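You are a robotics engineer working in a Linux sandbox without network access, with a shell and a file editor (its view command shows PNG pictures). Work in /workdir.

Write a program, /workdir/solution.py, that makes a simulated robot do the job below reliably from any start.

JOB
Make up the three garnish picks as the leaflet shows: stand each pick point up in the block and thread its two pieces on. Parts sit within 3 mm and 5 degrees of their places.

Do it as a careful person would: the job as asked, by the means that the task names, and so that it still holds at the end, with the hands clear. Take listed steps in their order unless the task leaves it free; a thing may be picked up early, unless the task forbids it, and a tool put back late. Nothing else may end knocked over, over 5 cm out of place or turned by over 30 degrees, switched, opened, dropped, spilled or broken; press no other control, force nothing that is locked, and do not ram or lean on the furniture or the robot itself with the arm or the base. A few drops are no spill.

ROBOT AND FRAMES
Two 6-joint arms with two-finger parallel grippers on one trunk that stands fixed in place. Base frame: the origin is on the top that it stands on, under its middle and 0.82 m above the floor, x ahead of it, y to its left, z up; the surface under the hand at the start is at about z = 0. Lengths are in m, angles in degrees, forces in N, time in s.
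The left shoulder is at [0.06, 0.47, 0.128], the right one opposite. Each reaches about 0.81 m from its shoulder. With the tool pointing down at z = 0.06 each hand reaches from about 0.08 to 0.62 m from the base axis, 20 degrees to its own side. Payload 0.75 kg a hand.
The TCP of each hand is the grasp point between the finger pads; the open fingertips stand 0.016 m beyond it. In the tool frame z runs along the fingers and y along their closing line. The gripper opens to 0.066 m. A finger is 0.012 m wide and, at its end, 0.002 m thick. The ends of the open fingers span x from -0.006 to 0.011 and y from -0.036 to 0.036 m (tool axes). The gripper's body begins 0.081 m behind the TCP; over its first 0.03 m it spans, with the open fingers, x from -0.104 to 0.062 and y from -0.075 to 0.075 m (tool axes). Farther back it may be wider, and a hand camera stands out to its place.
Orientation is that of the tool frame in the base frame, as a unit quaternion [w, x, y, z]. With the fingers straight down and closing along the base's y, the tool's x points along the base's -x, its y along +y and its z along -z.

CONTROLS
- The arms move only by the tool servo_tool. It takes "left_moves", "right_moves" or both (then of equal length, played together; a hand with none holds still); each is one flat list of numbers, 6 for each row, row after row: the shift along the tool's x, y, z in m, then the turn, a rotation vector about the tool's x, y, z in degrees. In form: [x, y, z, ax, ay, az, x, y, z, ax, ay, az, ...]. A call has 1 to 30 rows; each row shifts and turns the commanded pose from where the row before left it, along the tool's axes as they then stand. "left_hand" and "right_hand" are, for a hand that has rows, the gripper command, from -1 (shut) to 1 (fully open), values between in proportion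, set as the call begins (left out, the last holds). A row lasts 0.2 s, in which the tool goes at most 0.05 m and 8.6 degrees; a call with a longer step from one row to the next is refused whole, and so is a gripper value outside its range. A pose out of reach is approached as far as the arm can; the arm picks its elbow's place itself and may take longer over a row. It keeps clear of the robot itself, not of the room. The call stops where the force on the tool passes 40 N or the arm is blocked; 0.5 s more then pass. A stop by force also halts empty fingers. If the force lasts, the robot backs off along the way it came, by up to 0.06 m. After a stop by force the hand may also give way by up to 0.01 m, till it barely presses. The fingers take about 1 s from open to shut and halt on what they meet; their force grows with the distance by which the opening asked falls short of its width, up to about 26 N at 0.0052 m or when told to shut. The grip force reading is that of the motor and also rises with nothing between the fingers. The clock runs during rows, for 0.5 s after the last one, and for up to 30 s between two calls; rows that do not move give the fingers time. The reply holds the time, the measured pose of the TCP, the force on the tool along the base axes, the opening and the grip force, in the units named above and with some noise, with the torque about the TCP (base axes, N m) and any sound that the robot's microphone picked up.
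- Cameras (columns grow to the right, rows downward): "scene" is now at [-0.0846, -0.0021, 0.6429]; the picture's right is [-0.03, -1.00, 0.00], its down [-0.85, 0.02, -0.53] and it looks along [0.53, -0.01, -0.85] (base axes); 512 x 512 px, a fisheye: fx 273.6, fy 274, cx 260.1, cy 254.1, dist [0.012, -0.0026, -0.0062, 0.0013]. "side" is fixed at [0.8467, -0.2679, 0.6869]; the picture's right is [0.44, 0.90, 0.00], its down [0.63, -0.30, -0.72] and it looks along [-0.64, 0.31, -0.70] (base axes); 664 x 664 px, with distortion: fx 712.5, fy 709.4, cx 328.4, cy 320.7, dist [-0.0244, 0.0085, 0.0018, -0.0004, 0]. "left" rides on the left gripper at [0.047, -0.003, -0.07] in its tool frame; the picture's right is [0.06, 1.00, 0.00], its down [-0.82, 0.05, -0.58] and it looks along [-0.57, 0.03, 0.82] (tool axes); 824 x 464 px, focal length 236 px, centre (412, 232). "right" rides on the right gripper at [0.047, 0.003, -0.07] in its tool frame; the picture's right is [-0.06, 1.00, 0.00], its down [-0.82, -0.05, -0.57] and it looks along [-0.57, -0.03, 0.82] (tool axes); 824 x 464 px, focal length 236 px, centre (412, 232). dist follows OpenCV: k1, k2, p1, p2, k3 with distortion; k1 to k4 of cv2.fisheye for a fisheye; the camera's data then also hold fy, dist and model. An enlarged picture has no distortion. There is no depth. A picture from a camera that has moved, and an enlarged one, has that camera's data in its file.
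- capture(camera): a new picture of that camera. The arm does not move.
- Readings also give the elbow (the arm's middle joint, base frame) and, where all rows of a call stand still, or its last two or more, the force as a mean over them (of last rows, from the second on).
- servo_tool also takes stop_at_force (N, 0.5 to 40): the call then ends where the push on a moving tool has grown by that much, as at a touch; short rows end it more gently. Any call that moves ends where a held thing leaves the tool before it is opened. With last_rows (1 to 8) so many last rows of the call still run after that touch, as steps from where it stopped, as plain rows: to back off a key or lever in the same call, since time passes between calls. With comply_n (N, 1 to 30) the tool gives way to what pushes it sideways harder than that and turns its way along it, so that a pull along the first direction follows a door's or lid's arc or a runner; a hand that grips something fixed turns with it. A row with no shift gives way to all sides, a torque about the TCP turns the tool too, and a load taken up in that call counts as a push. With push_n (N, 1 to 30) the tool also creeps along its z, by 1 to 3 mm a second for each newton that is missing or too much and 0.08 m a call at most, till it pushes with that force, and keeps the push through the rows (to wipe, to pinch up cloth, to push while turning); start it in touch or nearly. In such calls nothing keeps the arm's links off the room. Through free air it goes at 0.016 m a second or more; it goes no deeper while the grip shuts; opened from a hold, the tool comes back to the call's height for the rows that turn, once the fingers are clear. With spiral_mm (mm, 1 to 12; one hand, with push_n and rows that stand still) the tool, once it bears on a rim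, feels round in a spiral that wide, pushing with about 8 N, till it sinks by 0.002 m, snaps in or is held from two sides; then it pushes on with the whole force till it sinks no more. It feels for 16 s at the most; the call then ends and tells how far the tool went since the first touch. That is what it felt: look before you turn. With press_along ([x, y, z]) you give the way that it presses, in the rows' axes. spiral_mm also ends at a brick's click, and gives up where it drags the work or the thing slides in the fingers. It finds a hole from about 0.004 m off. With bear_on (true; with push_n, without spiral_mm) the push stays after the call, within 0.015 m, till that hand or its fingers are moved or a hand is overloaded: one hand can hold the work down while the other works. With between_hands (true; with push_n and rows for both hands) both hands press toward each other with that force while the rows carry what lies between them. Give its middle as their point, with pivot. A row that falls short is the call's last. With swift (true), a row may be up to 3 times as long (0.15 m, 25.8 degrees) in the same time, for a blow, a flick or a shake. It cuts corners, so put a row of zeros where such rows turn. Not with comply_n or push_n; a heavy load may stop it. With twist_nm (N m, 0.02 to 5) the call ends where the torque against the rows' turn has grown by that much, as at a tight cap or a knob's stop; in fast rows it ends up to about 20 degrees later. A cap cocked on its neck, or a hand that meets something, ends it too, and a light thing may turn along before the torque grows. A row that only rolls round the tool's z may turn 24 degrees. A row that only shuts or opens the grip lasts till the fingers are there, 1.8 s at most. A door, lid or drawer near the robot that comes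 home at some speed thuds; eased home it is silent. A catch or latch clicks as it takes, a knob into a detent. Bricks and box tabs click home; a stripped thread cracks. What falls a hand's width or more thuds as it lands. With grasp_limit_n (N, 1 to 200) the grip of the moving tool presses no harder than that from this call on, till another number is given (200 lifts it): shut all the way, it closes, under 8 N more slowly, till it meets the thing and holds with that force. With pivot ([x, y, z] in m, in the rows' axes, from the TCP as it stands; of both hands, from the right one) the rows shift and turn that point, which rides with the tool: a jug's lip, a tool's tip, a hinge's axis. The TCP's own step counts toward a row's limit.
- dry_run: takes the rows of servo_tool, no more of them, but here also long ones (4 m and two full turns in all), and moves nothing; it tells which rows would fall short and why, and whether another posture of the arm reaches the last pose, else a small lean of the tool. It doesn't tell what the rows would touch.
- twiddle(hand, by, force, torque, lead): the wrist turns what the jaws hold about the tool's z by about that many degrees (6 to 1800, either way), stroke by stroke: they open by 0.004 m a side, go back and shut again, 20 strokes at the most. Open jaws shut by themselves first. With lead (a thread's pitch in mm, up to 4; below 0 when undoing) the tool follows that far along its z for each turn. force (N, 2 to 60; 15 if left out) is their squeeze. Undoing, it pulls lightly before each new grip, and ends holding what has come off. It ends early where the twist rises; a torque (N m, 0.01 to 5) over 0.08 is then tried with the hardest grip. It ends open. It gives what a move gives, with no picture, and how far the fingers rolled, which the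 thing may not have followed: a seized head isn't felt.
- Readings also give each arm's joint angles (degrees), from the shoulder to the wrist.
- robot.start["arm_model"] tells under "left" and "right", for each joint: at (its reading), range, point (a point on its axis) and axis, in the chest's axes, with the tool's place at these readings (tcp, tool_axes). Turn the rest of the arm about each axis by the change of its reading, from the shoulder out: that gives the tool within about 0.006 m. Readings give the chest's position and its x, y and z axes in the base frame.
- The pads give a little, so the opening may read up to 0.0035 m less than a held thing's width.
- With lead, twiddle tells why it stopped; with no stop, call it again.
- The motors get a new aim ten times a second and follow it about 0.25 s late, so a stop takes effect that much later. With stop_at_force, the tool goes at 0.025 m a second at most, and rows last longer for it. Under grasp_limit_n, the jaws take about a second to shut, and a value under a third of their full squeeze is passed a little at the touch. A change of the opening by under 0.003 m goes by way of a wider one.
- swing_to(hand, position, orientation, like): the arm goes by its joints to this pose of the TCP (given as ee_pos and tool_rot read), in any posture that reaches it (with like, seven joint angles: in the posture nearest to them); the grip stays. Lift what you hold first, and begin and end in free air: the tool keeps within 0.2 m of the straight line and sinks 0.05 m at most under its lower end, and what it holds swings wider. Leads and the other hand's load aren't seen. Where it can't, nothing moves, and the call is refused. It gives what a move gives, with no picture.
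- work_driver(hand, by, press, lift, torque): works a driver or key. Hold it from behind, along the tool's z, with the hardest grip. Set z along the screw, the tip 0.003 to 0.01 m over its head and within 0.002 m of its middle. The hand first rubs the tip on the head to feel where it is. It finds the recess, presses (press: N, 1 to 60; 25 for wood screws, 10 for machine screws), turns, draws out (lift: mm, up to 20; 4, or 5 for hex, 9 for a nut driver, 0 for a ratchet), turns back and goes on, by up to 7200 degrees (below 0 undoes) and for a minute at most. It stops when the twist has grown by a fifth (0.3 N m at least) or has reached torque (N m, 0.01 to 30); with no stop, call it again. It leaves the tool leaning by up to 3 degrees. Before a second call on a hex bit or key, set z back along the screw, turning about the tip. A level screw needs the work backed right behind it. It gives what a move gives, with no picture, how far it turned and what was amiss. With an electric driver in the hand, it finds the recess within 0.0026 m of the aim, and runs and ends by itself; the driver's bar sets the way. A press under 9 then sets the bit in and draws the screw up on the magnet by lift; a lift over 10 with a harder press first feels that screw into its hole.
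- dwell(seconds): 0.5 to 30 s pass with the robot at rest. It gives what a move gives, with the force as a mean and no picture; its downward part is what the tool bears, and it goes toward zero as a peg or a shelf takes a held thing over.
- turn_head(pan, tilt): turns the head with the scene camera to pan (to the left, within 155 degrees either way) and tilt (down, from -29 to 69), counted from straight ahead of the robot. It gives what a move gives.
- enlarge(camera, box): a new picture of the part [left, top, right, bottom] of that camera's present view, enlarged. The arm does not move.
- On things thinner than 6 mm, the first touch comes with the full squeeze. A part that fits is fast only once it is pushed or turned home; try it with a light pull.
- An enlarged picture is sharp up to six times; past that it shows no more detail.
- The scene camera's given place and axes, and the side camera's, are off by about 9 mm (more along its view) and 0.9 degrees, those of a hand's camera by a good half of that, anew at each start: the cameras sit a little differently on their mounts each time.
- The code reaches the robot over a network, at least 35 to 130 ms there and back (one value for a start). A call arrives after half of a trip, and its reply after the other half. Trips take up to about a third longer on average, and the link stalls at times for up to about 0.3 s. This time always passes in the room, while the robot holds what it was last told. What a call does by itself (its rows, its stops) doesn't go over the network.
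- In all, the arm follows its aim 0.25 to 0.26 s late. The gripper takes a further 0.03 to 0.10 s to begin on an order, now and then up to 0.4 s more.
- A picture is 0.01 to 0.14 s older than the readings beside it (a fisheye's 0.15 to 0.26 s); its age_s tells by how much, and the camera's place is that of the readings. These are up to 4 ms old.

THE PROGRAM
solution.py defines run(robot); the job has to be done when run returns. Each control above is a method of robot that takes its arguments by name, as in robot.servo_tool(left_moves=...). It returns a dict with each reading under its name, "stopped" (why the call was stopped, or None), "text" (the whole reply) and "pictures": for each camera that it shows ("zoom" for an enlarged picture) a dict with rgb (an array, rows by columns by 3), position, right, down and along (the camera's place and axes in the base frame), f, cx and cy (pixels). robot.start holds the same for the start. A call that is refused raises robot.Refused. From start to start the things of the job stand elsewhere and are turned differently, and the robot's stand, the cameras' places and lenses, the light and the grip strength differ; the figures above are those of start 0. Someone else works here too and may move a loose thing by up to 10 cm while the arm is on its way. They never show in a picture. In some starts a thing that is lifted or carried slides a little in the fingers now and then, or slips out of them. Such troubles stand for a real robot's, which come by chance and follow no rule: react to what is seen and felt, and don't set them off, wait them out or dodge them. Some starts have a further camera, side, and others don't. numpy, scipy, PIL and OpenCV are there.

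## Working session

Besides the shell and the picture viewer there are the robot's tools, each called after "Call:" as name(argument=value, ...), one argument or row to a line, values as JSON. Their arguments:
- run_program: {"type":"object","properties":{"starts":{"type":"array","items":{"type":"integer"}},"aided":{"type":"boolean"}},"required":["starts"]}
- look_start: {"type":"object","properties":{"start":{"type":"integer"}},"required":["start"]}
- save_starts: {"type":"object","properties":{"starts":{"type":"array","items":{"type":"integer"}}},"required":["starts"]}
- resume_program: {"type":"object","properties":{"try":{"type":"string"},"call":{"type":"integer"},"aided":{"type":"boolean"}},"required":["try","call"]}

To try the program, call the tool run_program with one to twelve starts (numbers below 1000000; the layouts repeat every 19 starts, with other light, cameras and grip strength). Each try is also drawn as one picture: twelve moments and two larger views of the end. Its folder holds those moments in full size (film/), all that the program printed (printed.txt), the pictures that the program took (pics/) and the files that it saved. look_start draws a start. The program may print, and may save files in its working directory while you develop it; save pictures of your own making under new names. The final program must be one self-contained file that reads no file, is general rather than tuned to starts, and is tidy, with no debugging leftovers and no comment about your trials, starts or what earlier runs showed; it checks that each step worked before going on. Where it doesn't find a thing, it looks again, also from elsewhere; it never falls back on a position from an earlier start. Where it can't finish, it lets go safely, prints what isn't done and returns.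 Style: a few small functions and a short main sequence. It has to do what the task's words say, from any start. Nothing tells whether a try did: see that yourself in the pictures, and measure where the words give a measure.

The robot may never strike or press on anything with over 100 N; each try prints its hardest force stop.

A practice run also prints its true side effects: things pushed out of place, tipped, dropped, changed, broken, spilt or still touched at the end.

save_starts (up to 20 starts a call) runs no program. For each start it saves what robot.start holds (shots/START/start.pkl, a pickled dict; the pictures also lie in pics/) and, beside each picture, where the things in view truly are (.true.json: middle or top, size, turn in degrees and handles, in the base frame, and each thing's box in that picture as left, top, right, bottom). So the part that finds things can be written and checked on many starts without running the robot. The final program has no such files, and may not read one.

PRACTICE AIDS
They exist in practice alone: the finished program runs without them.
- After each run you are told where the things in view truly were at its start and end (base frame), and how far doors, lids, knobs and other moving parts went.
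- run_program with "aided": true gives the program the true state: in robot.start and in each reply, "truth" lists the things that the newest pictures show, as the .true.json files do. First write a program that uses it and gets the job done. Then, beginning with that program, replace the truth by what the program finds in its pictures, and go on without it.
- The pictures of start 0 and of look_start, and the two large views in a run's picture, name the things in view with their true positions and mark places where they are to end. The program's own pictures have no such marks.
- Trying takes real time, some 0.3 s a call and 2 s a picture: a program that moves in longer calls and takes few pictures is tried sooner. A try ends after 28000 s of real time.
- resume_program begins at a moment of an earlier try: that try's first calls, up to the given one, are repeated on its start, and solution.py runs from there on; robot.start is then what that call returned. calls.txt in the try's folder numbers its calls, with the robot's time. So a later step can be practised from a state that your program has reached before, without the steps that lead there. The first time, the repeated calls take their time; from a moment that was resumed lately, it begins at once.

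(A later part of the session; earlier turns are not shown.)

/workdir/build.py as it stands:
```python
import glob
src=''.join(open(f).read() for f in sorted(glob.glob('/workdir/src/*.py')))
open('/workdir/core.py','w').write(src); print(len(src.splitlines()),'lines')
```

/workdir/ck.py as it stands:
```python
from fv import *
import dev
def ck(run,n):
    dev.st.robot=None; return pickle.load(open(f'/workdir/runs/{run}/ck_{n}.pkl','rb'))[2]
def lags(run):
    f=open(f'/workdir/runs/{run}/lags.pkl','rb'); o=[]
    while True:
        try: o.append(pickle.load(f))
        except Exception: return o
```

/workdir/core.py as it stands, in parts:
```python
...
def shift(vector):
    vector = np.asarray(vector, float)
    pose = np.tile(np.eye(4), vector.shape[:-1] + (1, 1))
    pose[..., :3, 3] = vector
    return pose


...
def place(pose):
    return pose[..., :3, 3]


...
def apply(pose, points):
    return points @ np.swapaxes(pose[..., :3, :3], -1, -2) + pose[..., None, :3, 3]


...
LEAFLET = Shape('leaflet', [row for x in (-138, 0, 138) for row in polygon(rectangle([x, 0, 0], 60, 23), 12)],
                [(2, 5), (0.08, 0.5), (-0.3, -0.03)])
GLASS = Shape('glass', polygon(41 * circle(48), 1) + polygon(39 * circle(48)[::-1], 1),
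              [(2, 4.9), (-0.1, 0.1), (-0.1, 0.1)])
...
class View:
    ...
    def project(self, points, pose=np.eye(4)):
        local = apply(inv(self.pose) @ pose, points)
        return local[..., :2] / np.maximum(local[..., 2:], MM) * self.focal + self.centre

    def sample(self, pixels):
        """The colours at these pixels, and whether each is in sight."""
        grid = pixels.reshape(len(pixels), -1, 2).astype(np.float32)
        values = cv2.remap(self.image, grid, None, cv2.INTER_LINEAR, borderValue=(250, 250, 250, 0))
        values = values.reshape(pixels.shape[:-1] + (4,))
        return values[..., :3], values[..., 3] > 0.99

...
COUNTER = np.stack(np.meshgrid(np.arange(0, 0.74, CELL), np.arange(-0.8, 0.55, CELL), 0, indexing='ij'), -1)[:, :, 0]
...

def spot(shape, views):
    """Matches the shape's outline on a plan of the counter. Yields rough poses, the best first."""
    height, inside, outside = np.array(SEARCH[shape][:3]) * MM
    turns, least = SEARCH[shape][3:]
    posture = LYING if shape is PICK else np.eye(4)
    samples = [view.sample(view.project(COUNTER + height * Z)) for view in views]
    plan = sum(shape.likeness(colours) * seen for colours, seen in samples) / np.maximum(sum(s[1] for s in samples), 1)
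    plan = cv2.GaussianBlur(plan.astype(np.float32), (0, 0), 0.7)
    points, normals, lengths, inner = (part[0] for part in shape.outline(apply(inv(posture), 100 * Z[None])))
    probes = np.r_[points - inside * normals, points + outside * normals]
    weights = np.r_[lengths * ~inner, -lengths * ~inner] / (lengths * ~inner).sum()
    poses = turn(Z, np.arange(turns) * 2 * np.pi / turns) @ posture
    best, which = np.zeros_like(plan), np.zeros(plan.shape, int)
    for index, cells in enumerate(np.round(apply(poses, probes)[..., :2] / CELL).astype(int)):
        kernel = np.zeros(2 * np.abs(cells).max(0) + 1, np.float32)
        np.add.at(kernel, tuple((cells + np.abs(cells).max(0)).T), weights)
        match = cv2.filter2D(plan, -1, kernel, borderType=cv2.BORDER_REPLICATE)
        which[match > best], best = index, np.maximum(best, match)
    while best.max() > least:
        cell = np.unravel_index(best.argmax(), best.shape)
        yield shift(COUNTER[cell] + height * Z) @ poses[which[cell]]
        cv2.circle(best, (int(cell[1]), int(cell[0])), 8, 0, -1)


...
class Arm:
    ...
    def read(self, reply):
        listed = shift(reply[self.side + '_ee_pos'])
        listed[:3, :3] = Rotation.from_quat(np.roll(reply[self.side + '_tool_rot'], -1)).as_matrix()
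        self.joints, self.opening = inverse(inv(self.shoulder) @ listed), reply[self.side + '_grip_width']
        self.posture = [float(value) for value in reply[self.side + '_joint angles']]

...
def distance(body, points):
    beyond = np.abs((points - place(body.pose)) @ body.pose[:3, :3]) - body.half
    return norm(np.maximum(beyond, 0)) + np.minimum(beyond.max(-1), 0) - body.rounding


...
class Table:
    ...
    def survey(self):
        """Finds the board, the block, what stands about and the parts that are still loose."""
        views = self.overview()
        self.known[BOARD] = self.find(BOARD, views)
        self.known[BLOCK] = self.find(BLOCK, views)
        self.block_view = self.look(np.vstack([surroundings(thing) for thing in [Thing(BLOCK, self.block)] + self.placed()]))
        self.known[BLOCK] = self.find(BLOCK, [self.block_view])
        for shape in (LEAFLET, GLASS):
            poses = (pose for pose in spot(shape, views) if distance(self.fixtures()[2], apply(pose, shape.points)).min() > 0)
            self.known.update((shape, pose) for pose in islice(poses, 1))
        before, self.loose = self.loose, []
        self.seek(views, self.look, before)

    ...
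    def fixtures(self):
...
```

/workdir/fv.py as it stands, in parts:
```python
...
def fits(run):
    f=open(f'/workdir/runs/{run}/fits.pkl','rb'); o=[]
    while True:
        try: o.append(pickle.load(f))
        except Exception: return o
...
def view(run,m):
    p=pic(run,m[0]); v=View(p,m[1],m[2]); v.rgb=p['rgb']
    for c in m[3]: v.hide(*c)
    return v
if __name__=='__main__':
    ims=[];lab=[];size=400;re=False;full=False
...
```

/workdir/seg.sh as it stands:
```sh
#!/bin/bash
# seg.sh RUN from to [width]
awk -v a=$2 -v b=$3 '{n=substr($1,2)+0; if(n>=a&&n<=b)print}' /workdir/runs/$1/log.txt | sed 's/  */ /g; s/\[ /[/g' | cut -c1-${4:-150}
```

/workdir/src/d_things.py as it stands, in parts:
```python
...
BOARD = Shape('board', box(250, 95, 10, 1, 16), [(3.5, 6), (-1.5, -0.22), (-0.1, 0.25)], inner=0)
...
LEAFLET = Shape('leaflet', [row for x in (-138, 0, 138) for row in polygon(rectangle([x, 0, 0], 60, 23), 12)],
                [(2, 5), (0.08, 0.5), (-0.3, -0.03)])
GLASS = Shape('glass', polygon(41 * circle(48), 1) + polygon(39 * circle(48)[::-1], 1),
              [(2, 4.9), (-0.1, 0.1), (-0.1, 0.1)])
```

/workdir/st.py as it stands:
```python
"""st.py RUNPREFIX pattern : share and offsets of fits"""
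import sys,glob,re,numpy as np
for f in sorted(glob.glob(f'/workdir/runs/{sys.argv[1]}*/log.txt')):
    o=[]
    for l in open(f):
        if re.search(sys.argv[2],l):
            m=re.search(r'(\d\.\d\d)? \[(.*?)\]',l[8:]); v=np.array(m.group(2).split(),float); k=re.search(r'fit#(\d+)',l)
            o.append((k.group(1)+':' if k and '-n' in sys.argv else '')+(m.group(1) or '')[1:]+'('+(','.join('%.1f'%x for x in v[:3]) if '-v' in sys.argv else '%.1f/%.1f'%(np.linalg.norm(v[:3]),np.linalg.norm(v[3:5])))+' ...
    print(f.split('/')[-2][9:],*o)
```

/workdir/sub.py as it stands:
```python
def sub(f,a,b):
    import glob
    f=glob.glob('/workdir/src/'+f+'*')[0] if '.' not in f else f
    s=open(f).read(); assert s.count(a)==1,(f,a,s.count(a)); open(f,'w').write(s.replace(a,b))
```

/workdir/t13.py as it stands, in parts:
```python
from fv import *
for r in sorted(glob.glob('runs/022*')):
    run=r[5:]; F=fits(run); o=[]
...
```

```bash
cd /workdir && ./seg.sh 023_start39 10 34 110 | head -20; ./seg.sh 023_start39 86 133 100 | grep -v SETBACK | awk 'NR%2==0' | head -24; python - <<'EOF'
from ck import *
import glob
print(glob.glob('runs/023_start39/ck*'))
for n in (87,132):
  try:
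    arms,t=ck('023_start39',n)
    print({k.name:place(v).round(3) for k,v in t.known.items()}); print([(x.shape.name,place(x.pose).round(3)) for x in t.loose])
  except Exception as e: print(e)
EOF
```

```text
[22 15] fit#5 sight<identify pick 0.66 [-0.1 0.15 0.99 0.79 -0.35 -0.1 ]
[23 15] fit#6 sight<identify pick 0.63 [-0.04 -0.15 1.45 0.73 -0.05 0.22]
[24 15] fit#7 sight<identify pick 0.64 [-0.24 -0.05 2.13 0.78 -0.15 0.06]
[25 15] fit#8 sight<identify green olive 0.64 [0.58 -0.75 -2.5 -0.19 0.21 -0. ]
[25 15] fit#9 sight<identify green olive 0.66 [1.06 -0.21 -2.22 -0.08 0.5 57.32]
[26 15] fit#10 sight<identify green olive 0.56 [0.87 -0.34 -1.91 -0.74 -2.14 7.77]
[26 15] fit#11 sight<identify green olive 0.58 [1.35 -0.24 -1.96 -1.24 -1.49 49.59]
[27 15] fit#12 sight<identify black olive 0.52 [-2.06 -0.69 -2.8 -0.12 0.47 -1.84]
[27 15] fit#13 sight<identify black olive 0.52 [0.56 0.02 -0.85 -0.13 0.55 -0. ]
[28 15] fit#14 sight<identify cherry 0.60 [1.56 1. -2.4 0.9 -0.74 9.2 ]
[28 15] fit#15 sight<identify cherry 0.69 [3.49 1.27 -5.61 0.13 1.45 -159.76]
[29 15] fit#16 sight<identify cherry 0.72 [1.97 0.59 -1.99 10.64 -3.31 5.55]
[29 15] fit#17 sight<identify cherry 0.72 [1.27 -0.69 -1.87 11.07 5.79 -85.52]
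[30 15] fit#18 sight<identify onion 0.71 [0.11 -0.88 -3.12 -0.02 0.1 -11.23]
[30 15] fit#19 sight<identify onion 0.74 [1.19 0.22 -2.18 -0.07 0.23 -30.39]
[96 172] fit#48 sight<identify cherry 0.26 [-1.36 -4.97 -3.56 -33.97 -27.87 -12.29]
[97 172] fit#50 sight<identify cherry 0.32 [-0.61 -2.29 -1.4 -11.7 8.39 7.46]
[98 172] fit#52 sight<identify cherry 0.39 [0.6 1.77 5.66 -41.98 -27.77 0.11]
[99 172] fit#54 sight<identify cherry 0.22 [-3.84 -3.76 -1.93 0.8 -31.26 -18.95]
[100 172] fit#56 sight<identify cherry 0.28 [-0.71 1.49 -0.52 10.68 -19.75 -4.94]
[101 172] fit#58 sight<identify onion 0.29 [-2.97 -4. -4.64 -24.17 -11.42 -12.6 ]
[102 172] fit#60 sight<identify onion 0.31 [-0.96 3.84 -7.73 -13.95 41.17 2.78]
[103 172] fit#62 sight<identify onion 0.28 [-0.48 -4.8 -5.39 -13.53 41.21 2.08]
[104 172] fit#64 sight<identify onion 0.16 [0.56 0.52 -0.23 35.03 -35.59 0.79]
[105 172] fit#66 sight<identify onion 0.25 [-1.94 4.63 -2.69 2.4 21.19 4.31]
[106 172] fit#68 sight<identify onion 0.36 [1.97 -3.45 -1.15 -21.84 -34.64 5.92]
[107 172] fit#70 sight<identify cherry 0.26 [-1.21 -5.05 -3.59 -34.46 -28.13 -12.25]
[108 172] fit#72 sight<identify cherry 0.32 [-0.37 -2.09 -1.35 -14.7 6.48 -0.05]
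[109 172] fit#74 sight<identify onion 0.31 [-0.11 -5.4 -2.8 -36.74 -20.47 6.94]
[110 172] fit#76 sight<identify onion 0.28 [0.04 3.98 -8.52 -13.3 41.33 2.94]
[111 172] fit#78 sight<identify onion 0.28 [-0.79 -4.88 -5.08 -11.67 41.67 7.19]
[112 172] fit#80 sight<identify onion 0.16 [1.6 0.02 1.25 -8.13 -12.28 11.05]
[113 172] fit#82 sight<identify onion 0.25 [-3.65 -0.02 -1.3 8.28 -24.08 5.22]
[114 172] fit#84 sight<identify onion 0.37 [1.98 -3.37 -1.11 -21.63 -35.1 6.45]
[118 196] fit#86 sight<identify pick 0.23 [2.51 0.45 -2.03 -0.96 -0.88 -0.12]
[120 196] fit#88 sight<identify pick 0.20 [0.7 1.15 -1.58 -0.76 -1.49 -0.11]
[122 196] fit#90 sight<identify pick 0.04 [-0.44 0.58 -0.24 0.72 1.3 0.01]
[124 196] fit#92 sight<identify pick 0.23 [2.57 0.28 -2.2 -1.1 -0.9 -0.09]
[126 196] fit#94 sight<identify pick 0.19 [0.59 1.31 -1.52 -0.35 -1.24 0. ]
['runs/023_start39/ck_88.pkl', 'runs/023_start39/ck_355.pkl', 'runs/023_start39/ck_184.pkl', 'runs/023_start39/ck_264.pkl', 'runs/023_start39/ck_303.pkl', 'runs/023_start39/ck_132.pkl']
[Errno 2] No such file or directory: '/workdir/runs/023_start39/ck_87.pkl'
{'board': array([ 0.3 ,  0.03, -0.  ]), 'block': array([0.16, 0.13, 0.04]), 'glass': array([ 0.25, -0.5 ,  0.09]), 'leaflet': array([0.2 , 0.37, 0.04])}
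[('green olive', array([ 0.33, -0.09,  0.02])), ('green olive', array([ 0.21, -0.06,  0.02])), ('black olive', array([0.32, 0.  , 0.02])), ('cherry', array([ 0.32, -0.24,  0.01])), ('cherry', array([0.68, 0.16, 0.01])), ('onion', array([0.56, 0.1 , 0.01])), ('pick', array([ 0.7 , -0.03,  0.01]))]
```

```bash
cd /workdir && cat > t15.py <<'EOF'
from fv import *
import core
def matches(shape,views,n=3):
    src=open('src/f_spot.py').read().split('def spot')[1].replace('yield shift(COUNTER[cell] + height * Z) @ poses[which[cell]]','yield best.max(), shift(COUNTER[cell] + height * Z) @ poses[which[cell]]').replace('> least','> 0.02').replace(', 8, 0, -1',', 50, 0, -1')
    g=dict(vars(core)); exec('def spot'+src,g); return list(islice(g['spot'](shape,views),n))
if __name__=='__main__':
  for r in sorted(glob.glob('runs/023*')+glob.glob('runs/022*')):
    run=r[5:]; F=fits(run); S=[f for f in F if f[0]=='board']
    for f in (S[1],S[3]):
        vs=[view(run,m) for m in f[2]]
        print(run[4:],end=' ')
        for sh in (LEAFLET,GLASS): print(*['%.2f(%.2f %.2f)'%(m,*place(p)[:2]) for m,p in matches(sh,vs,2)],end=' | ')
    print()
EOF
OPENBLAS_NUM_THREADS=1 python t15.py; cat pv.py; python pv.py 023_start39 89 90 91 92 93 94
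```

```text
start21 0.45(0.56 0.07) 0.35(0.52 -0.06) | 0.28(0.24 -0.49) 0.16(0.20 -0.63) | start21 0.45(0.56 0.07) 0.35(0.52 -0.06) | 0.30(0.24 -0.49) 0.16(0.20 -0.63) | 
start22 0.41(0.51 -0.07) 0.30(0.70 0.07) | 0.29(0.24 -0.49) 0.15(0.20 -0.64) | start22 0.41(0.51 -0.07) 0.30(0.70 0.07) | 0.29(0.24 -0.49) 0.15(0.20 -0.64) | 
start23 0.49(0.56 -0.04) 0.39(0.54 -0.17) | 0.32(0.24 -0.64) 0.13(0.56 -0.21) | start23 0.49(0.56 -0.04) 0.39(0.54 -0.17) | 0.32(0.24 -0.64) 0.13(0.56 -0.21) | 
start24 0.43(0.56 -0.09) 0.35(0.54 -0.23) | 0.32(0.25 -0.49) 0.17(0.21 -0.63) | start24 0.43(0.56 -0.09) 0.35(0.54 -0.23) | 0.31(0.25 -0.49) 0.17(0.21 -0.63) | 
start26 0.42(0.53 0.08) 0.35(0.56 -0.05) | 0.46(0.22 -0.52) 0.21(0.18 -0.67) | start26 0.42(0.53 0.08) 0.35(0.56 -0.05) | 0.45(0.22 -0.52) 0.21(0.18 -0.67) | 
start27 0.50(0.53 0.02) 0.38(0.48 0.16) | 0.28(0.24 -0.59) 0.16(0.21 -0.72) | start27 0.50(0.53 0.02) 0.38(0.48 0.16) | 0.28(0.24 -0.59) 0.16(0.21 -0.72) | 
start28 0.48(0.59 -0.28) 0.38(0.60 -0.42) | 0.32(0.25 -0.69) 0.14(0.55 -0.28) | start28 0.48(0.59 -0.28) 0.38(0.60 -0.42) | 0.32(0.25 -0.69) 0.14(0.55 -0.28) | 
start30 0.47(0.59 -0.05) 0.42(0.59 -0.18) | 0.31(0.25 -0.49) 0.17(0.21 -0.63) | start30 0.47(0.59 -0.05) 0.42(0.59 -0.18) | 0.31(0.25 -0.49) 0.17(0.21 -0.63) | 
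start33 0.40(0.57 -0.17) 0.30(0.58 -0.02) | 0.34(0.25 -0.64) 0.12(0.58 -0.28) | start33 0.40(0.57 -0.17) 0.30(0.58 -0.02) | 0.33(0.25 -0.64) 0.12(0.58 -0.28) | 
start34 0.49(0.49 0.10) 0.35(0.48 -0.03) | 0.37(0.24 -0.49) 0.16(0.20 -0.63) | start34 0.49(0.49 0.10) 0.35(0.48 -0.03) | 0.38(0.24 -0.49) 0.16(0.20 -0.63) | 
start36 0.42(0.55 -0.11) 0.37(0.52 -0.25) | 0.36(0.23 -0.51) 0.17(0.19 -0.64) | start36 0.43(0.55 -0.11) 0.37(0.52 -0.25) | 0.36(0.23 -0.51) 0.18(0.19 -0.64) | 
start37 0.39(0.51 0.14) 0.32(0.54 0.01) | 0.27(0.25 -0.48) 0.14(0.21 -0.63) | start37 0.39(0.50 0.14) 0.32(0.54 0.01) | 0.27(0.25 -0.48) 0.14(0.21 -0.63) | 
start38 0.44(0.60 -0.08) 0.40(0.59 -0.21) | 0.36(0.25 -0.49) 0.16(0.20 -0.64) | start38 0.44(0.60 -0.08) 0.40(0.59 -0.21) | 0.36(0.25 -0.49) 0.16(0.20 -0.64) | 
start39 0.27(0.17 -0.00) 0.26(0.17 0.19) | 0.25(0.25 -0.50) 0.14(0.20 -0.64) | start39 0.27(0.01 0.05) 0.27(0.17 -0.00) | 0.25(0.25 -0.50) 0.15(0.20 -0.64) | 
start40 0.33(0.57 0.08) 0.32(0.30 0.12) | 0.27(0.26 -0.48) 0.16(0.22 -0.63) | start40 0.33(0.57 0.08) 0.32(0.30 0.12) | 0.27(0.26 -0.48) 0.16(0.22 -0.63) | 
start43 0.48(0.56 -0.11) 0.37(0.54 -0.24) | 0.34(0.25 -0.50) 0.16(0.21 -0.64) | start43 0.49(0.56 -0.11) 0.38(0.54 -0.24) | 0.34(0.25 -0.50) 0.16(0.21 -0.64) | 
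start44 0.47(0.56 -0.05) 0.38(0.60 -0.18) | 0.34(0.24 -0.49) 0.16(0.20 -0.63) | start44 0.48(0.56 -0.05) 0.38(0.60 -0.18) | 0.35(0.24 -0.49) 0.16(0.20 -0.63) | 
start45 0.41(0.58 0.07) 0.36(0.60 -0.06) | 0.28(0.24 -0.50) 0.16(0.20 -0.64) | start45 0.41(0.58 0.08) 0.36(0.60 -0.06) | 0.28(0.24 -0.50) 0.15(0.20 -0.64) | 
start48 0.42(0.57 0.09) 0.37(0.73 0.06) | 0.38(0.24 -0.51) 0.15(0.20 -0.65) | start48 0.41(0.57 0.09) 0.37(0.73 0.06) | 0.38(0.24 -0.51) 0.15(0.20 -0.65) | 
start50 0.47(0.54 -0.06) 0.39(0.74 -0.29) | 0.32(0.25 -0.49) 0.16(0.21 -0.63) | start50 0.47(0.54 -0.06) 0.39(0.74 -0.29) | 0.32(0.25 -0.49) 0.15(0.21 -0.63) | 
start51 0.43(0.55 -0.05) 0.34(0.54 -0.18) | 0.33(0.26 -0.48) 0.15(0.22 -0.63) | start51 0.44(0.55 -0.05) 0.34(0.54 -0.18) | 0.33(0.26 -0.48) 0.15(0.22 -0.63) | 
start54 0.45(0.60 -0.06) 0.37(0.62 -0.20) | 0.35(0.25 -0.64) 0.13(0.14 -0.11) | start54 0.45(0.60 -0.06) 0.37(0.62 -0.20) | 0.35(0.25 -0.64) 0.13(0.14 -0.11) | 
start55 0.48(0.56 -0.09) 0.38(0.54 -0.23) | 0.34(0.25 -0.50) 0.17(0.20 -0.64) | start55 0.48(0.56 -0.09) 0.37(0.54 -0.23) | 0.34(0.25 -0.50) 0.16(0.20 -0.64) | 
start56 0.47(0.52 0.13) 0.37(0.56 0.00) | 0.33(0.26 -0.49) 0.16(0.21 -0.64) | start56 0.48(0.52 0.13) 0.38(0.56 0.00) | 0.33(0.26 -0.49) 0.16(0.21 -0.64) | 
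"""pv.py RUN n... : montage of program pictures"""
from dv import *
ims=[];lab=[];H=400
for a in sys.argv[1:]:
    if 'start' in a: run=a; continue
    if a[:2]=='-s': H=int(a[2:]); continue
    i=cv2.imread(f'/workdir/runs/{run}/my/{a}.png')[...,::-1]; ims.append(cv2.resize(i,None,fx=H/i.shape[0],fy=H/i.shape[0],interpolation=cv2.INTER_AREA)); lab.append(run[9:]+':'+a)
sheet(ims,'v/m.png',min(len(ims),max(1,1650//max(i.shape[1] for i in ims))),labels=lab)
```

View /workdir/v/m.png

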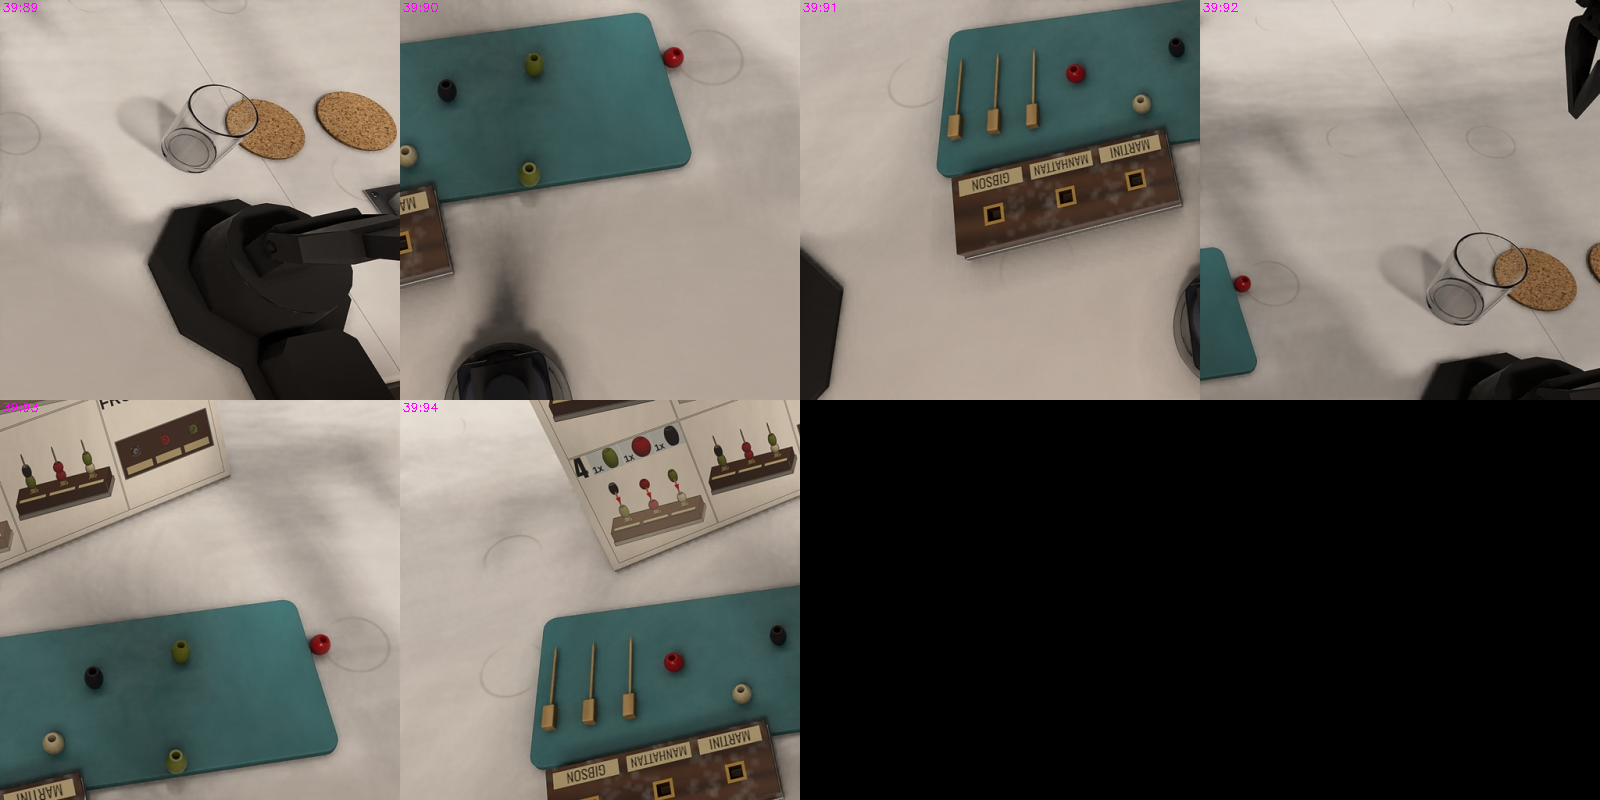

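```bash
cd /workdir && cat > t16.py <<'EOF'
from t15 import *
for r in sorted(glob.glob('runs/023*')+glob.glob('runs/022*')):
    run=r[5:]; F=fits(run); f=[f for f in F if f[0]=='board'][1]
    vs=[view(run,m) for m in f[2]]
    M=[(m,p) for m,p in matches(LEAFLET,vs,12) if p[0,3]>.45]; m,p=M[0]
    def col(pts):
        c=np.concatenate([ (lambda s:s[0][s[1]])(v.sample(v.project(pts,p)[None])) for v in vs]); c=np.log(c)@np.float32([[0, 1, 0], [1, -1, -1], [0, 0, 1]]); return np.median(c,0).round(2)
    g=np.array([[x,y,0] for x in range(-45,46,6) for y in (-15,-12,10,14)])*MM
    o=np.array([[x,y,0] for x in range(-180,180,6) for y in (-33,33)])*MM
    s=np.sign(p[1,0])
    print(run[9:],f[2][0][2].round(2),'%.2f'%m,place(p)[:2].round(2),*[col(g+[x*s*MM,0,0]) for x in(138,0,-138)],'paper',col(o))
EOF
OPENBLAS_NUM_THREADS=1 python t16.py | sed 's/  */ /g; s/\[ /[/g; s/0\././g'
```

```text
21 [1.04 1. .98] .45 [.56 .07] [4.71 .11 -.12] [4.06 .2 -.13] [4.49 .1 -.22] paper [5.3 .03 -.05]
22 [.98 1. 1.02] .41 [.51 -.07] [4.6 .11 -.13] [4.08 .17 -.12] [4. .22 -.12] paper [5.19 .03 -.05]
23 [1.04 1. .97] .49 [.56 -.04] [5.04 .08 -.11] [4.33 .19 -.13] [4.21 .17 -.2 ] paper [5.4 .03 -.05]
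24 [.95 1. 1.05] .43 [.56 -.09] [4.74 .1 -.11] [4.22 .15 -.08] [4.09 .14 -.16] paper [5.27 .02 -.04]
26 [1.02 1. .97] .42 [.53 .08] [4.7 .12 -.14] [4.1 .19 -.14] [4.51 .11 -.2 ] paper [5.3 .04 -.06]
27 [1.01 1. .97] .50 [.53 .02] [4.99 .1 -.12] [4.21 .18 -.15] [4.13 .22 -.14] paper [5.4 .02 -.05]
28 [1.05 1. .96] .48 [.59 -.28] [4.86 .14 -.14] [4.31 .18 -.13] [4.3 .2 -.16] paper [5.38 .03 -.06]
30 [1.06 1. .96] .47 [.59 -.05] [4.92 .1 -.12] [4.4 .16 -.13] [4.27 .19 -.18] paper [5.38 .02 -.05]
33 [1.01 1. 1. ] .40 [.57 -.17] [4.83 .12 -.1 ] [4. .18 -.11] [4.24 .11 -.2 ] paper [5.24 .03 -.05]
34 [1.01 1. 1. ] .49 [.49 .1 ] [4.8 .11 -.12] [4.13 .19 -.13] [4.14 .18 -.17] paper [5.29 .03 -.06]
36 [1.03 1. .99] .42 [.55 -.11] [4.78 .12 -.12] [4.16 .18 -.1 ] [4.1 .18 -.2 ] paper [5.3 .03 -.05]
37 [1. 1. .97] .39 [.51 .14] [4.81 .13 -.14] [4.15 .21 -.16] [4.14 .15 -.26] paper [5.27 .05 -.07]
38 [1.03 1. .98] .44 [.6 -.08] [4.8 .11 -.11] [4.44 .15 -.13] [4.09 .17 -.16] paper [5.3 .03 -.05]
39 [1.03 1. .96] .23 [.56 . ] [4.58 .15 -.15] [3.98 .22 -.17] [4.09 .22 -.2 ] paper [5.13 .06 -.07]
40 [1.01 1. 1. ] .33 [.57 .08] [4.62 .1 -.11] [3.91 .2 -.13] [4.37 .1 -.21] paper [5.18 .03 -.06]
43 [.98 1. 1.03] .48 [.56 -.11] [4.82 .11 -.11] [4.27 .16 -.09] [4.18 .12 -.19] paper [5.34 .02 -.04]
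44 [.98 1. 1. ] .47 [.56 -.05] [4.81 .12 -.13] [4.3 .18 -.14] [4.2 .23 -.12] paper [5.35 .03 -.05]
45 [1.01 1. .97] .41 [.58 .07] [4.77 .1 -.13] [4.11 .19 -.14] [4.14 .18 -.15] paper [5.31 .03 -.06]
48 [1.04 1. .94] .42 [.57 .09] [4.71 .12 -.12] [4.1 .19 -.14] [4.02 .24 -.14] paper [5.27 .03 -.05]
50 [1.04 1. .97] .47 [.54 -.06] [4.8 .11 -.12] [4.33 .18 -.12] [4.3 .1 -.24] paper [5.33 .03 -.05]
51 [1. 1. .98] .43 [.55 -.05] [4.77 .14 -.14] [4.27 .19 -.13] [4.29 .14 -.23] paper [5.3 .04 -.07]
54 [1.07 1. .96] .45 [.6 -.06] [4.97 .1 -.13] [4.48 .16 -.13] [4.05 .21 -.14] paper [5.33 .03 -.05]
55 [1.05 1. .94] .48 [.56 -.09] [4.83 .14 -.14] [4.23 .2 -.14] [4.39 .11 -.24] paper [5.37 .04 -.06]
56 [1.03 1. .98] .47 [.52 .13] [4.84 .12 -.12] [4.18 .19 -.13] [4.25 .13 -.21] paper [5.33 .03 -.06]
```

```bash
cd /workdir && cat > t17.py <<'EOF'
from t15 import *
def bright(p):
    px=p[::3,::3].reshape(-1,3).astype(float); px=px[px.max(1)<248]; px=px[px.min(1)>=np.percentile(px.min(1),80)]; return np.median(px[:,1])
for r in sorted(glob.glob('runs/023*')+glob.glob('runs/022*')):
    run=r[5:]; F=fits(run); f=[f for f in F if f[0]=='board'][1]
    n0=F[0][2][0][0]-1; b=bright(pic(run,n0)['rgb']); hb=[bright(pic(run,g[2][0][0])['rgb']) for g in F if g[0]=='fingers']
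    o=[]
    for k,col in ((1,[(2, 4.7), (0.11, 0.5), (-0.3, -0.1)]),(b/205,[(2, 4.7), (0.11, 0.5), (-0.3, -0.1)]),):
        vs=[view(run,(m[0],m[1],m[2]*k,m[3])) for m in f[2]]; LEAFLET.colour=np.float32(col).T
        M=[(m,p) for m,p in matches(LEAFLET,vs,2)]; o.append(' '.join('%.2f(%.2f %.2f)'%(m,*place(p)[:2]) for m,p in M)+' g %.2f %.2f'%tuple(m for m,p in matches(GLASS,vs,2)))
    print(run[9:],b,*hb,*o,sep=' | ')
EOF
OPENBLAS_NUM_THREADS=1 python t17.py | sed 's/  */ /g; s/\[ /[/g; s/0\.\([0-9][0-9]\)/.\1/g'
```

```text
21 | 225.0 | 226.0 | 174.0 | .56(.56 .07) .41(.54 -.07) g .28 .16 | .55(.56 .07) .42(.52 -.06) g .24 .14
22 | 232.0 | 230.0 | 232.0 | .55(.51 -.07) .40(.69 .07) g .29 .15 | .56(.51 -.07) .40(.69 .07) g .23 .12
23 | 227.0 | 212.0 | 203.0 | .50(.57 -.04) .42(.54 -.18) g .32 .13 | .51(.57 -.04) .42(.54 -.18) g .30 .12
24 | 210.0 | 184.0 | 215.0 | .46(.57 -.10) .39(.54 -.23) g .32 .17 | .47(.56 -.10) .38(.54 -.23) g .30 .17
26 | 231.0 | 225.0 | 196.0 | .53(.54 .08) .41(.58 -.05) g .46 .21 | .52(.54 .08) .40(.56 -.05) g .44 .19
27 | 229.0 | 176.0 | 193.0 | .45(.54 .02) .39(.57 -.11) g .28 .16 | .48(.54 .02) .40(.57 -.11) g .24 .17
28 | 225.0 | 202.0 | 224.0 | .50(.60 -.29) .42(.60 -.42) g .32 .14 | .52(.60 -.29) .42(.60 -.42) g .33 .14
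30 | 218.0 | 213.0 | 222.0 | .50(.61 -.05) .45(.60 -.18) g .31 .17 | .50(.61 -.05) .45(.60 -.18) g .29 .17
33 | 226.0 | 198.0 | 214.0 | .48(.57 -.17) .42(.56 -.30) g .34 .12 | .51(.57 -.17) .42(.56 -.30) g .29 .10
34 | 222.0 | 200.0 | 225.0 | .52(.49 .10) .42(.48 -.03) g .37 .16 | .54(.49 .10) .43(.48 -.03) g .33 .16
36 | 217.0 | 206.0 | 203.0 | .48(.56 -.11) .45(.53 -.24) g .36 .17 | .48(.56 -.11) .45(.53 -.24) g .32 .18
37 | 224.0 | 218.0 | 225.0 | .51(.51 .14) .43(.54 .01) g .27 .14 | .52(.50 .14) .42(.54 .01) g .19 .13
38 | 225.0 | 202.0 | 227.0 | .49(.62 -.08) .45(.59 -.21) g .36 .16 | .49(.61 -.08) .45(.59 -.21) g .31 .15
39 | 226.0 | 213.0 | 193.0 | .49(.56 .00) .40(.61 -.13) g .25 .14 | .46(.56 .00) .38(.61 -.13) g .17 .13
40 | 223.0 | 204.0 | 206.0 | .55(.57 .08) .42(.53 -.05) g .27 .16 | .54(.57 .08) .41(.53 -.05) g .21 .14
43 | 222.0 | 190.0 | 200.0 | .47(.57 -.11) .39(.54 -.24) g .34 .16 | .48(.57 -.11) .39(.54 -.24) g .31 .16
44 | 228.0 | 224.0 | 208.0 | .50(.56 -.05) .41(.30 .08) g .34 .16 | .51(.56 -.05) .41(.60 -.18) g .32 .17
45 | 225.0 | 196.0 | 170.0 | .51(.59 .08) .43(.60 -.06) g .28 .16 | .49(.58 .07) .44(.60 -.06) g .21 .14
48 | 226.0 | 212.0 | 227.0 | .54(.57 .09) .44(.73 .06) g .38 .15 | .53(.57 .09) .44(.73 .06) g .32 .15
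50 | 220.0 | 216.0 | 187.0 | .53(.55 -.06) .43(.53 -.20) g .32 .16 | .53(.55 -.06) .43(.74 -.29) g .28 .14
51 | 221.0 | 225.0 | 213.0 | .51(.56 -.05) .40(.54 -.18) g .33 .15 | .51(.56 -.05) .40(.54 -.18) g .30 .15
54 | 219.0 | 221.0 | 201.0 | .46(.61 -.06) .44(.62 -.20) g .35 .13 | .47(.61 -.06) .44(.62 -.20) g .33 .13
55 | 229.0 | 209.0 | 213.0 | .48(.57 -.09) .42(.54 -.23) g .34 .17 | .51(.56 -.09) .43(.54 -.23) g .30 .15
56 | 226.0 | 183.0 | 216.0 | .53(.53 .13) .42(.56 -.00) g .33 .16 | .54(.53 .13) .43(.56 .00) g .28 .15
```

```bash
cd /workdir && cat > t17.py <<'EOF'
from t15 import *
R=[]
for r in sorted(glob.glob('runs/023*')+glob.glob('runs/022*')):
    run=r[5:]; F=fits(run); f=[f for f in F if f[0]=='board'][1]
    o=[]; vs=[view(run,m) for m in f[2]]
    for b in (4.3,4.5,4.7,4.9):
        GLASS.colour=np.float32([(2, b), (-0.1, 0.1), (-0.1, 0.1)]).T
        M=matches(GLASS,vs,2); o.append([M[0][0]*(abs(M[0][1][0,3]-.245)<.03),M[1][0]])
    R.append(o)
R=np.array(R); print(np.sort(R[...,0],0)[[0,1,12,-1]].T.round(2), np.sort(R[...,1],0)[[0,12,-2,-1]].T.round(2),(R[...,0]/R[...,1]).min(0))
EOF
OPENBLAS_NUM_THREADS=1 python t17.py; ./seg.sh 023_start40 165 200 130
```

```text
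[[0.1  0.12 0.21 0.29]
 [0.18 0.21 0.27 0.35]
 [0.26 0.29 0.33 0.39]
 [0.25 0.27 0.33 0.46]] [[0.09 0.11 0.11 0.13]
 [0.09 0.12 0.15 0.15]
 [0.12 0.15 0.18 0.19]
 [0.12 0.16 0.17 0.21]] [1.08 1.73 1.85 1.69]
[165 346] NEXT 2 left pick 0.10 [0.25 0.26 0.02] -40
[166 353] open 40.0 -> 40.1
[168 358] fit#78 sight<fetch pick 0.65 [1.16 0.16 0.21 0.09 -0.06 1.15]
[169 360] open 22.0 -> 21.6
[170 363] glide [0.2 -0.07 -1.64] [0.05 0.12 -0.38]
[170 363] settle [0.2 -0.07 -1.64] [0.05 0.12 -0.38]
[171 366] glide [-0.18 0.61 -0.1 ] [-0.08 0.08 0.25]
[172 368] settle [-0.16 0.31 0.19] [0.01 -0.05 -0.34]
[173 370] open 0.0 -> 10.8
[174 373] glide [-0.3 -0.1 -0.08] [-0.07 0.21 0.05]
[175 373] fit#79 sight<in_hand pick 0.77 [0.81 0.43 -0.09 -0.15 -0.36 -0.02]
[175 373] load [17.73 0.35 30.73] [-0.75 0. -0.66]
[176 380] carry tilt 49 [-79.64 36.42 58.92 52.16 77.17 -83.13]
[177 380] fit#80 sight<in_hand pick 0.66 [-0.34 -0.71 -0.41 -0.05 0.08 -0.16]
[177 380] load [17.98 0.34 30.22] [-0.75 0. -0.66]
[178 384] glide [0.22 1.01 0.77] [-0.3 -0.13 0.11]
[179 384] fit#81 sight<confirm block 0.03 [0.09 -0.01 0. 0. 0.01 -0.01]
[179 384] SETBACK the block is not where it should be
[180 384] fit#82 sight<confirm block 0.65 [0.07 0.29 -0.48 0.06 -0.04 0. ]
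[181 387] glide [-0.16 -0.48 -0.47] [0.25 0.09 0.02]
[183 390] settle [0.25 -0.34 0.72] [0.09 -0.07 -0.03]
[184 399] STOPPED servo_tool stopped in row 2 (left hand): it sank and bears again, or is held from two sides; the commanded pose 
[185 400] rest_at 1 [0.1 0. 0. ]
[185 400] SETBACK the left arm was stopped: stopped in row 2 (left hand): it sank and bears again, or is held from two sides; the 
[185 400] SETBACK the pick did not go into its socket
[186 405] glide [-0.76 -0.14 -1.42] [0.02 0.22 0.22]
[187 407] carry tilt 49 [-79.65 36.47 59.01 52.23 77.76 -82.81]
[188 407] fit#83 sight<in_hand pick 0.70 [0.11 -0.52 -0.33 0.11 -0.07 -0.62]
[188 407] load [18.06 0.29 29.66] [-0.75 0. -0.66]
[189 411] glide [0.28 -0.91 1.53] [0.22 -0.27 -0.26]
[190 411] fit#84 sight<confirm block 0.02 [0.02 0.06 0.03 0. 0.01 -0.02]
[190 411] SETBACK the block is not where it should be
[191 411] fit#85 sight<confirm block 0.65 [0.11 0.18 -0.56 0.07 -0.05 -0.01]
[192 414] glide [0.03 -0.21 0.57] [-0.06 -0.06 0.31]
[194 418] settle [0.18 0.79 -0.19] [-0.03 -0.18 0.13]
[195 424] STOPPED servo_tool stopped in row 2 (left hand): it sank and bears again, or is held from two sides; the commanded pose 
[196 425] rest_at 1 [-0. -0. 0.1]
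[196 425] SETBACK the left arm was stopped: stopped in row 2 (left hand): it sank and bears again, or is held from two sides; the 
[196 425] STOOD [-0.32 0.14 0.89]
[197 427] open 22.0 -> 21.7
[199 432] glide [-0.6 -1. -0.48] [0.15 -0.12 0. ]
```

```bash
cd /workdir && python - <<'EOF'
from sub import sub
sub('d_','[(2, 5), (0.08, 0.5), (-0.3, -0.03)]','[(2, 4.7), (0.11, 0.5), (-0.3, -0.1)]') if '[(2, 5), (0.08' in open('src/d_things.py').read() else print('no')
sub('d_','[(2, 4.9), (-0.1, 0.1), (-0.1, 0.1)]','[(2, 4.75), (-0.1, 0.1), (-0.1, 0.1)]')
sub('h_','''        for shape in (LEAFLET, GLASS):
            poses = (pose for pose in spot(shape, views) if distance(self.fixtures()[2], apply(pose, shape.points)).min() > 0)
            self.known.update((shape, pose) for pose in islice(poses, 1))
''','''        for shape, nearest_x in ((LEAFLET, self.known[BOARD][0, 3]), (GLASS, 0)):
            poses = (pose for pose in spot(shape, views) if apply(pose, shape.points)[:, 0].min() > nearest_x
                     and distance(self.fixtures()[2], apply(pose, shape.points)).min() > 0)
            self.known.update((shape, pose) for pose in islice(poses, 1))
''')
EOF
python build.py; grep "^184\b" runs/023_start40/calls.txt | cut -c1-600; for f in runs/023*/log.txt; do echo -n "${f:9:7} "; grep -B4 STOOD $f | grep -E "settle|STOOD|rest_at" | sed 's/  */ /g; s/\[ /[/g' | awk '/rest_at/{r=$5" "$6" "$7} /STOOD/{printf "%s %s %s r%s | ", $4,$5,$6,r}'; echo; done; python st.py 023 "sight<thread" | head -30
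```

```text
1102 lines
184 399.2 s servo_tool
start38 [0.49 0.85 0.98] r[0. 0.1 0.1] | [0.35 -0.47 1.56] r[-0.01 0.1 0. | [0.38 -0.19 1.5 r[0. 0. 0.] | 
start39 
start40 [-0.58 0.3 1.3 r[-0.01 -0.1 -0.01] | [1.36 0.54 1.06] r[0.53 -0.47 0.52] | [-0.32 0.14 0.89] r[-0. -0. 0.1] | 
start43 [-0.85 0.04 -0.86] r[0.1 -0.31 0.1 | [-0.75 -0.63 0.67] r[-0.09 0.39 0.12] | [-0.28 -4.33 -1.3 r[-0.41 -0.11 0.39] | 
start44 [-1.89 -0.56 2.03] r[-0. -0.1 0.1] | [-1.35 -0.92 1.74] r[-0.1 0.1 0.1] | [-0.85 -2.42 1.84] r[0.01 -0. 0. | 
start45 [0.6 2.19 -0.35] r[0. -0. -0.] | [0.74 1.05 -0.34] r[-0.2 -0.09 0.2 | [0.33 2.59 -1.19] r[0. 0.1 0. | 
start48 [0.43 0.04 1.04] r[0. -0. 0.1] | [0.74 0.38 0.55] r[0.13 -0.09 0.22] | [0.83 -0.83 1.03] r[0. 0.1 0.1] | 
start50 [1.62 -0.14 0.74] r[0.11 -0.4 0.21] | [-0.64 -1.17 2.15] r[-0.09 -0.2 0.55] | [0.89 0.69 0.74] r[0. 0. 0.] | 
start51 [0.26 0.45 1.43] r[-0.1 -0. 0. | [0.71 1.44 0.06] r[-0.02 -0.01 -0.01] | [0.55 0.27 1.01] r[-0.1 -0. 0. | 
start54 [-1.06 0.63 1.15] r[0.31 -0.01 0.03] | [-1.09 -0.28 0.72] r[0.1 0.09 0.01] | [-1.25 0.22 1. r[-0.09 0.09 0.01] | 
start55 [0.01 1.42 0.81] r[-0.04 -0. -0.02] | [0.12 0.67 0.63] r[0. -0.1 -0. | [0.62 1.05 0.28] r[0. 0. 0.] | 
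start56 [-1.13 0.77 0.83] r[0.3 -0.3 0.01] | [-0.51 2.88 1.64] r[-0.6 0.18 0.2 | [-0.33 0.94 1.13] r[-0.1 -0.02 0.11] | 
38 .87(0.1/0.4) .74(0.1/0.1) .58(0.1/0.5) .71(0.1/0.4) .58(0.0/0.3) .64(0.1/1.1)
39
40 .73(0.2/0.2) .66(0.1/0.2) .63(0.1/0.3) .70(0.1/0.1) .69(0.1/0.4) .60(0.1/0.2)
43 .56(0.1/0.8) .43(0.0/0.3) .60(0.0/0.7) .43(0.0/0.3) .34(0.1/1.8) .53(0.1/1.7)
44 .35(0.1/0.7) .61(0.2/0.6) .65(0.1/0.7) .51(0.1/0.9) .69(0.1/0.5) .74(0.2/0.2)
45 .72(0.1/0.2) .73(0.1/0.3) .61(0.1/0.6) .79(0.1/0.1) .63(0.1/0.6) .62(0.0/0.4)
48 .68(0.1/0.7) .67(0.0/0.5) .63(0.1/0.5) .64(0.0/0.5) .79(0.1/0.3) .60(0.1/0.1)
50 .37(0.0/0.4) .61(0.1/0.6) .33(0.0/0.4) .56(0.1/0.3) .36(0.1/0.4) .43(0.0/0.3)
51 .60(0.1/0.2) .55(0.1/0.7) .56(0.1/0.2) .56(0.1/0.0) .54(0.1/0.5) .55(0.0/0.3)
54 .41(0.0/0.3) .46(0.1/0.4) .73(0.1/0.3) .40(0.0/0.2) .62(0.1/1.0) .39(0.1/1.1)
55 .44(0.1/0.4) .52(0.0/0.3) .49(0.0/0.3) .57(0.1/0.5) .68(0.1/0.6) .59(0.1/0.3)
56 .48(0.0/0.2) .46(0.0/0.3) .36(0.0/0.4) .70(0.0/0.3) .51(0.0/0.3) .54(0.1/1.1)
```

```bash
cd /workdir && cat > solution.py <<'EOF'
def run(robot):
    print(robot.start['text'][:900])
    robot.enlarge(camera='left',box=[262,150,562,320])
    try: robot.enlarge(camera='side',box=[240,230,380,370])
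    except robot.Refused: pass
EOF
```

```text
(no output)
```

Call:
resume_program(
  try="023_start40",
  call=184,
)

```text
start 40: the program ran to its end; ended at 399 s after 2 calls; force stops 0; side effects: gp pick2 is still touched; picture: runs/024_start40/film.png
truly, at the start (base frame, m): pick block middle [0.317, 0.029, 0.028], turned -89.0 degrees; bamboo pick middle [0.292, 0.174, 0.016], turned -89.0 degrees; green olive middle [0.22, -0.032, 0.023], turned 20.0 degrees; black olive middle [0.22, -0.169, 0.022], turned -69.0 degrees; bamboo pick middle [0.291, 0.216, 0.016], turned -89.0 degrees; pitted cherry middle [0.148, -0.139, 0.01], turned -15.0 degrees; pitted cherry middle [0.226, 0.114, 0.02], turned 60.0 degrees; bamboo pick middle [0.29, 0.258, 0.016], turned -89.0 degrees; pearl onion middle [0.31, -0.258, 0.01], turned -145.0 degrees; green olive middle [0.148, 0.009, 0.013], turned 91.0 degrees; teal garnish board middle [0.297, 0.028, 0.005], turned -89.0 degrees; garnish leaflet middle [0.613, 0.048, 0.133], turned -108.0 degrees; top tool unit drawer middle [0.18, -0.022, -0.128], slid to 0.0 (shut 0.0, open 0.475); tumbler middle [0.245, -0.49, 0.046], turned -90.0 degrees
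truly, at the end (base frame, m): pick block middle [0.318, 0.029, 0.028], turned -89.0 degrees; bamboo pick middle [0.326, 0.029, 0.083], turned -88.0 degrees; green olive middle [0.22, -0.032, 0.023], turned 20.0 degrees; black olive middle [0.22, -0.169, 0.022], turned -69.0 degrees; bamboo pick middle [0.324, 0.099, 0.083], turned -179.0 degrees; pitted cherry middle [0.148, -0.139, 0.01], turned -15.0 degrees; pitted cherry middle [0.226, 0.114, 0.02], turned 60.0 degrees; bamboo pick middle [0.328, -0.041, 0.097], turned -89.0 degrees; pearl onion middle [0.31, -0.258, 0.01], turned -145.0 degrees; green olive middle [0.148, 0.009, 0.013], turned 91.0 degrees; teal garnish board middle [0.298, 0.028, 0.005], turned -89.0 degrees; top tool unit drawer middle [0.18, -0.022, -0.128], slid to 0.0 (shut 0.0, open 0.475); tumbler middle [0.245, -0.49, 0.046], turned -90.0 degrees; garnish leaflet middle [0.613, 0.048, 0.133], turned -108.0 degrees; coaster middle [0.26, -0.61, 0.003], turned -90.0 degrees; second tool unit drawer middle [0.18, -0.022, -0.263], slid to 0.0 (shut 0.0, open 0.475)
truly, parts that move: top tool unit drawer slides from 0 (shut) to 475 (open) mm: 0 at the start, 0 to 0 on the way, 0 at the end; soda button slides from 0 (shut) to 4 (open) mm: -0 at the start, -0 to -0 on the way, -0 at the end; second tool unit drawer slides from 0 (shut) to 475 (open) mm: 0 at the start, 0 to 0 on the way, 0 at the end
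clock: 399.2
left_ee_pos: [0.311, -0.0532, 0.0859]
left_tool_rot: [0.437, 0.045, 0.898, 0.008]
left_wrist_force: [-0.1, 1.8, 1.4]
left_mean force: [-0.76, 1.89, 4.22]
left_ft_torque: [0.06, 0.08, -0.03]
left_grip_width: 0.0107
left_finger_force: 32.8
left_joint angles: [79.7, 41.9, 0.0, 68.0, -55.6, 68.6, 95.1]
left_elbow: [0.1019, 0.2283, 0.3129]
right_ee_pos: [0.2451, -0.4694, 0.3198]
right_tool_rot: [-0.001, -0.002, 1.0, 0.001]
right_wrist_force: [-0.8, 0.4, 0.9]
right_mean force: [0.1, -0.06, 0.15]
right_ft_torque: [0.0, -0.01, -0.04]
right_grip_width: 0.0659
right_finger_force: 0.1
right_joint angles: [0.0, -29.7, 0.0, 99.9, 0.1, 109.9, -0.2]
right_elbow: [-0.0369, -0.4686, 0.4166]
left joints allow a turn about the tool's z of: [270.0, -80.0]
the left tool went since the first touch: [0.0001, 0.0017, -0.0013]
chest position: [0.0, -0.0001, 0.1281]
chest axes: [[1.0, 0.0, 0.0], [0.0
```

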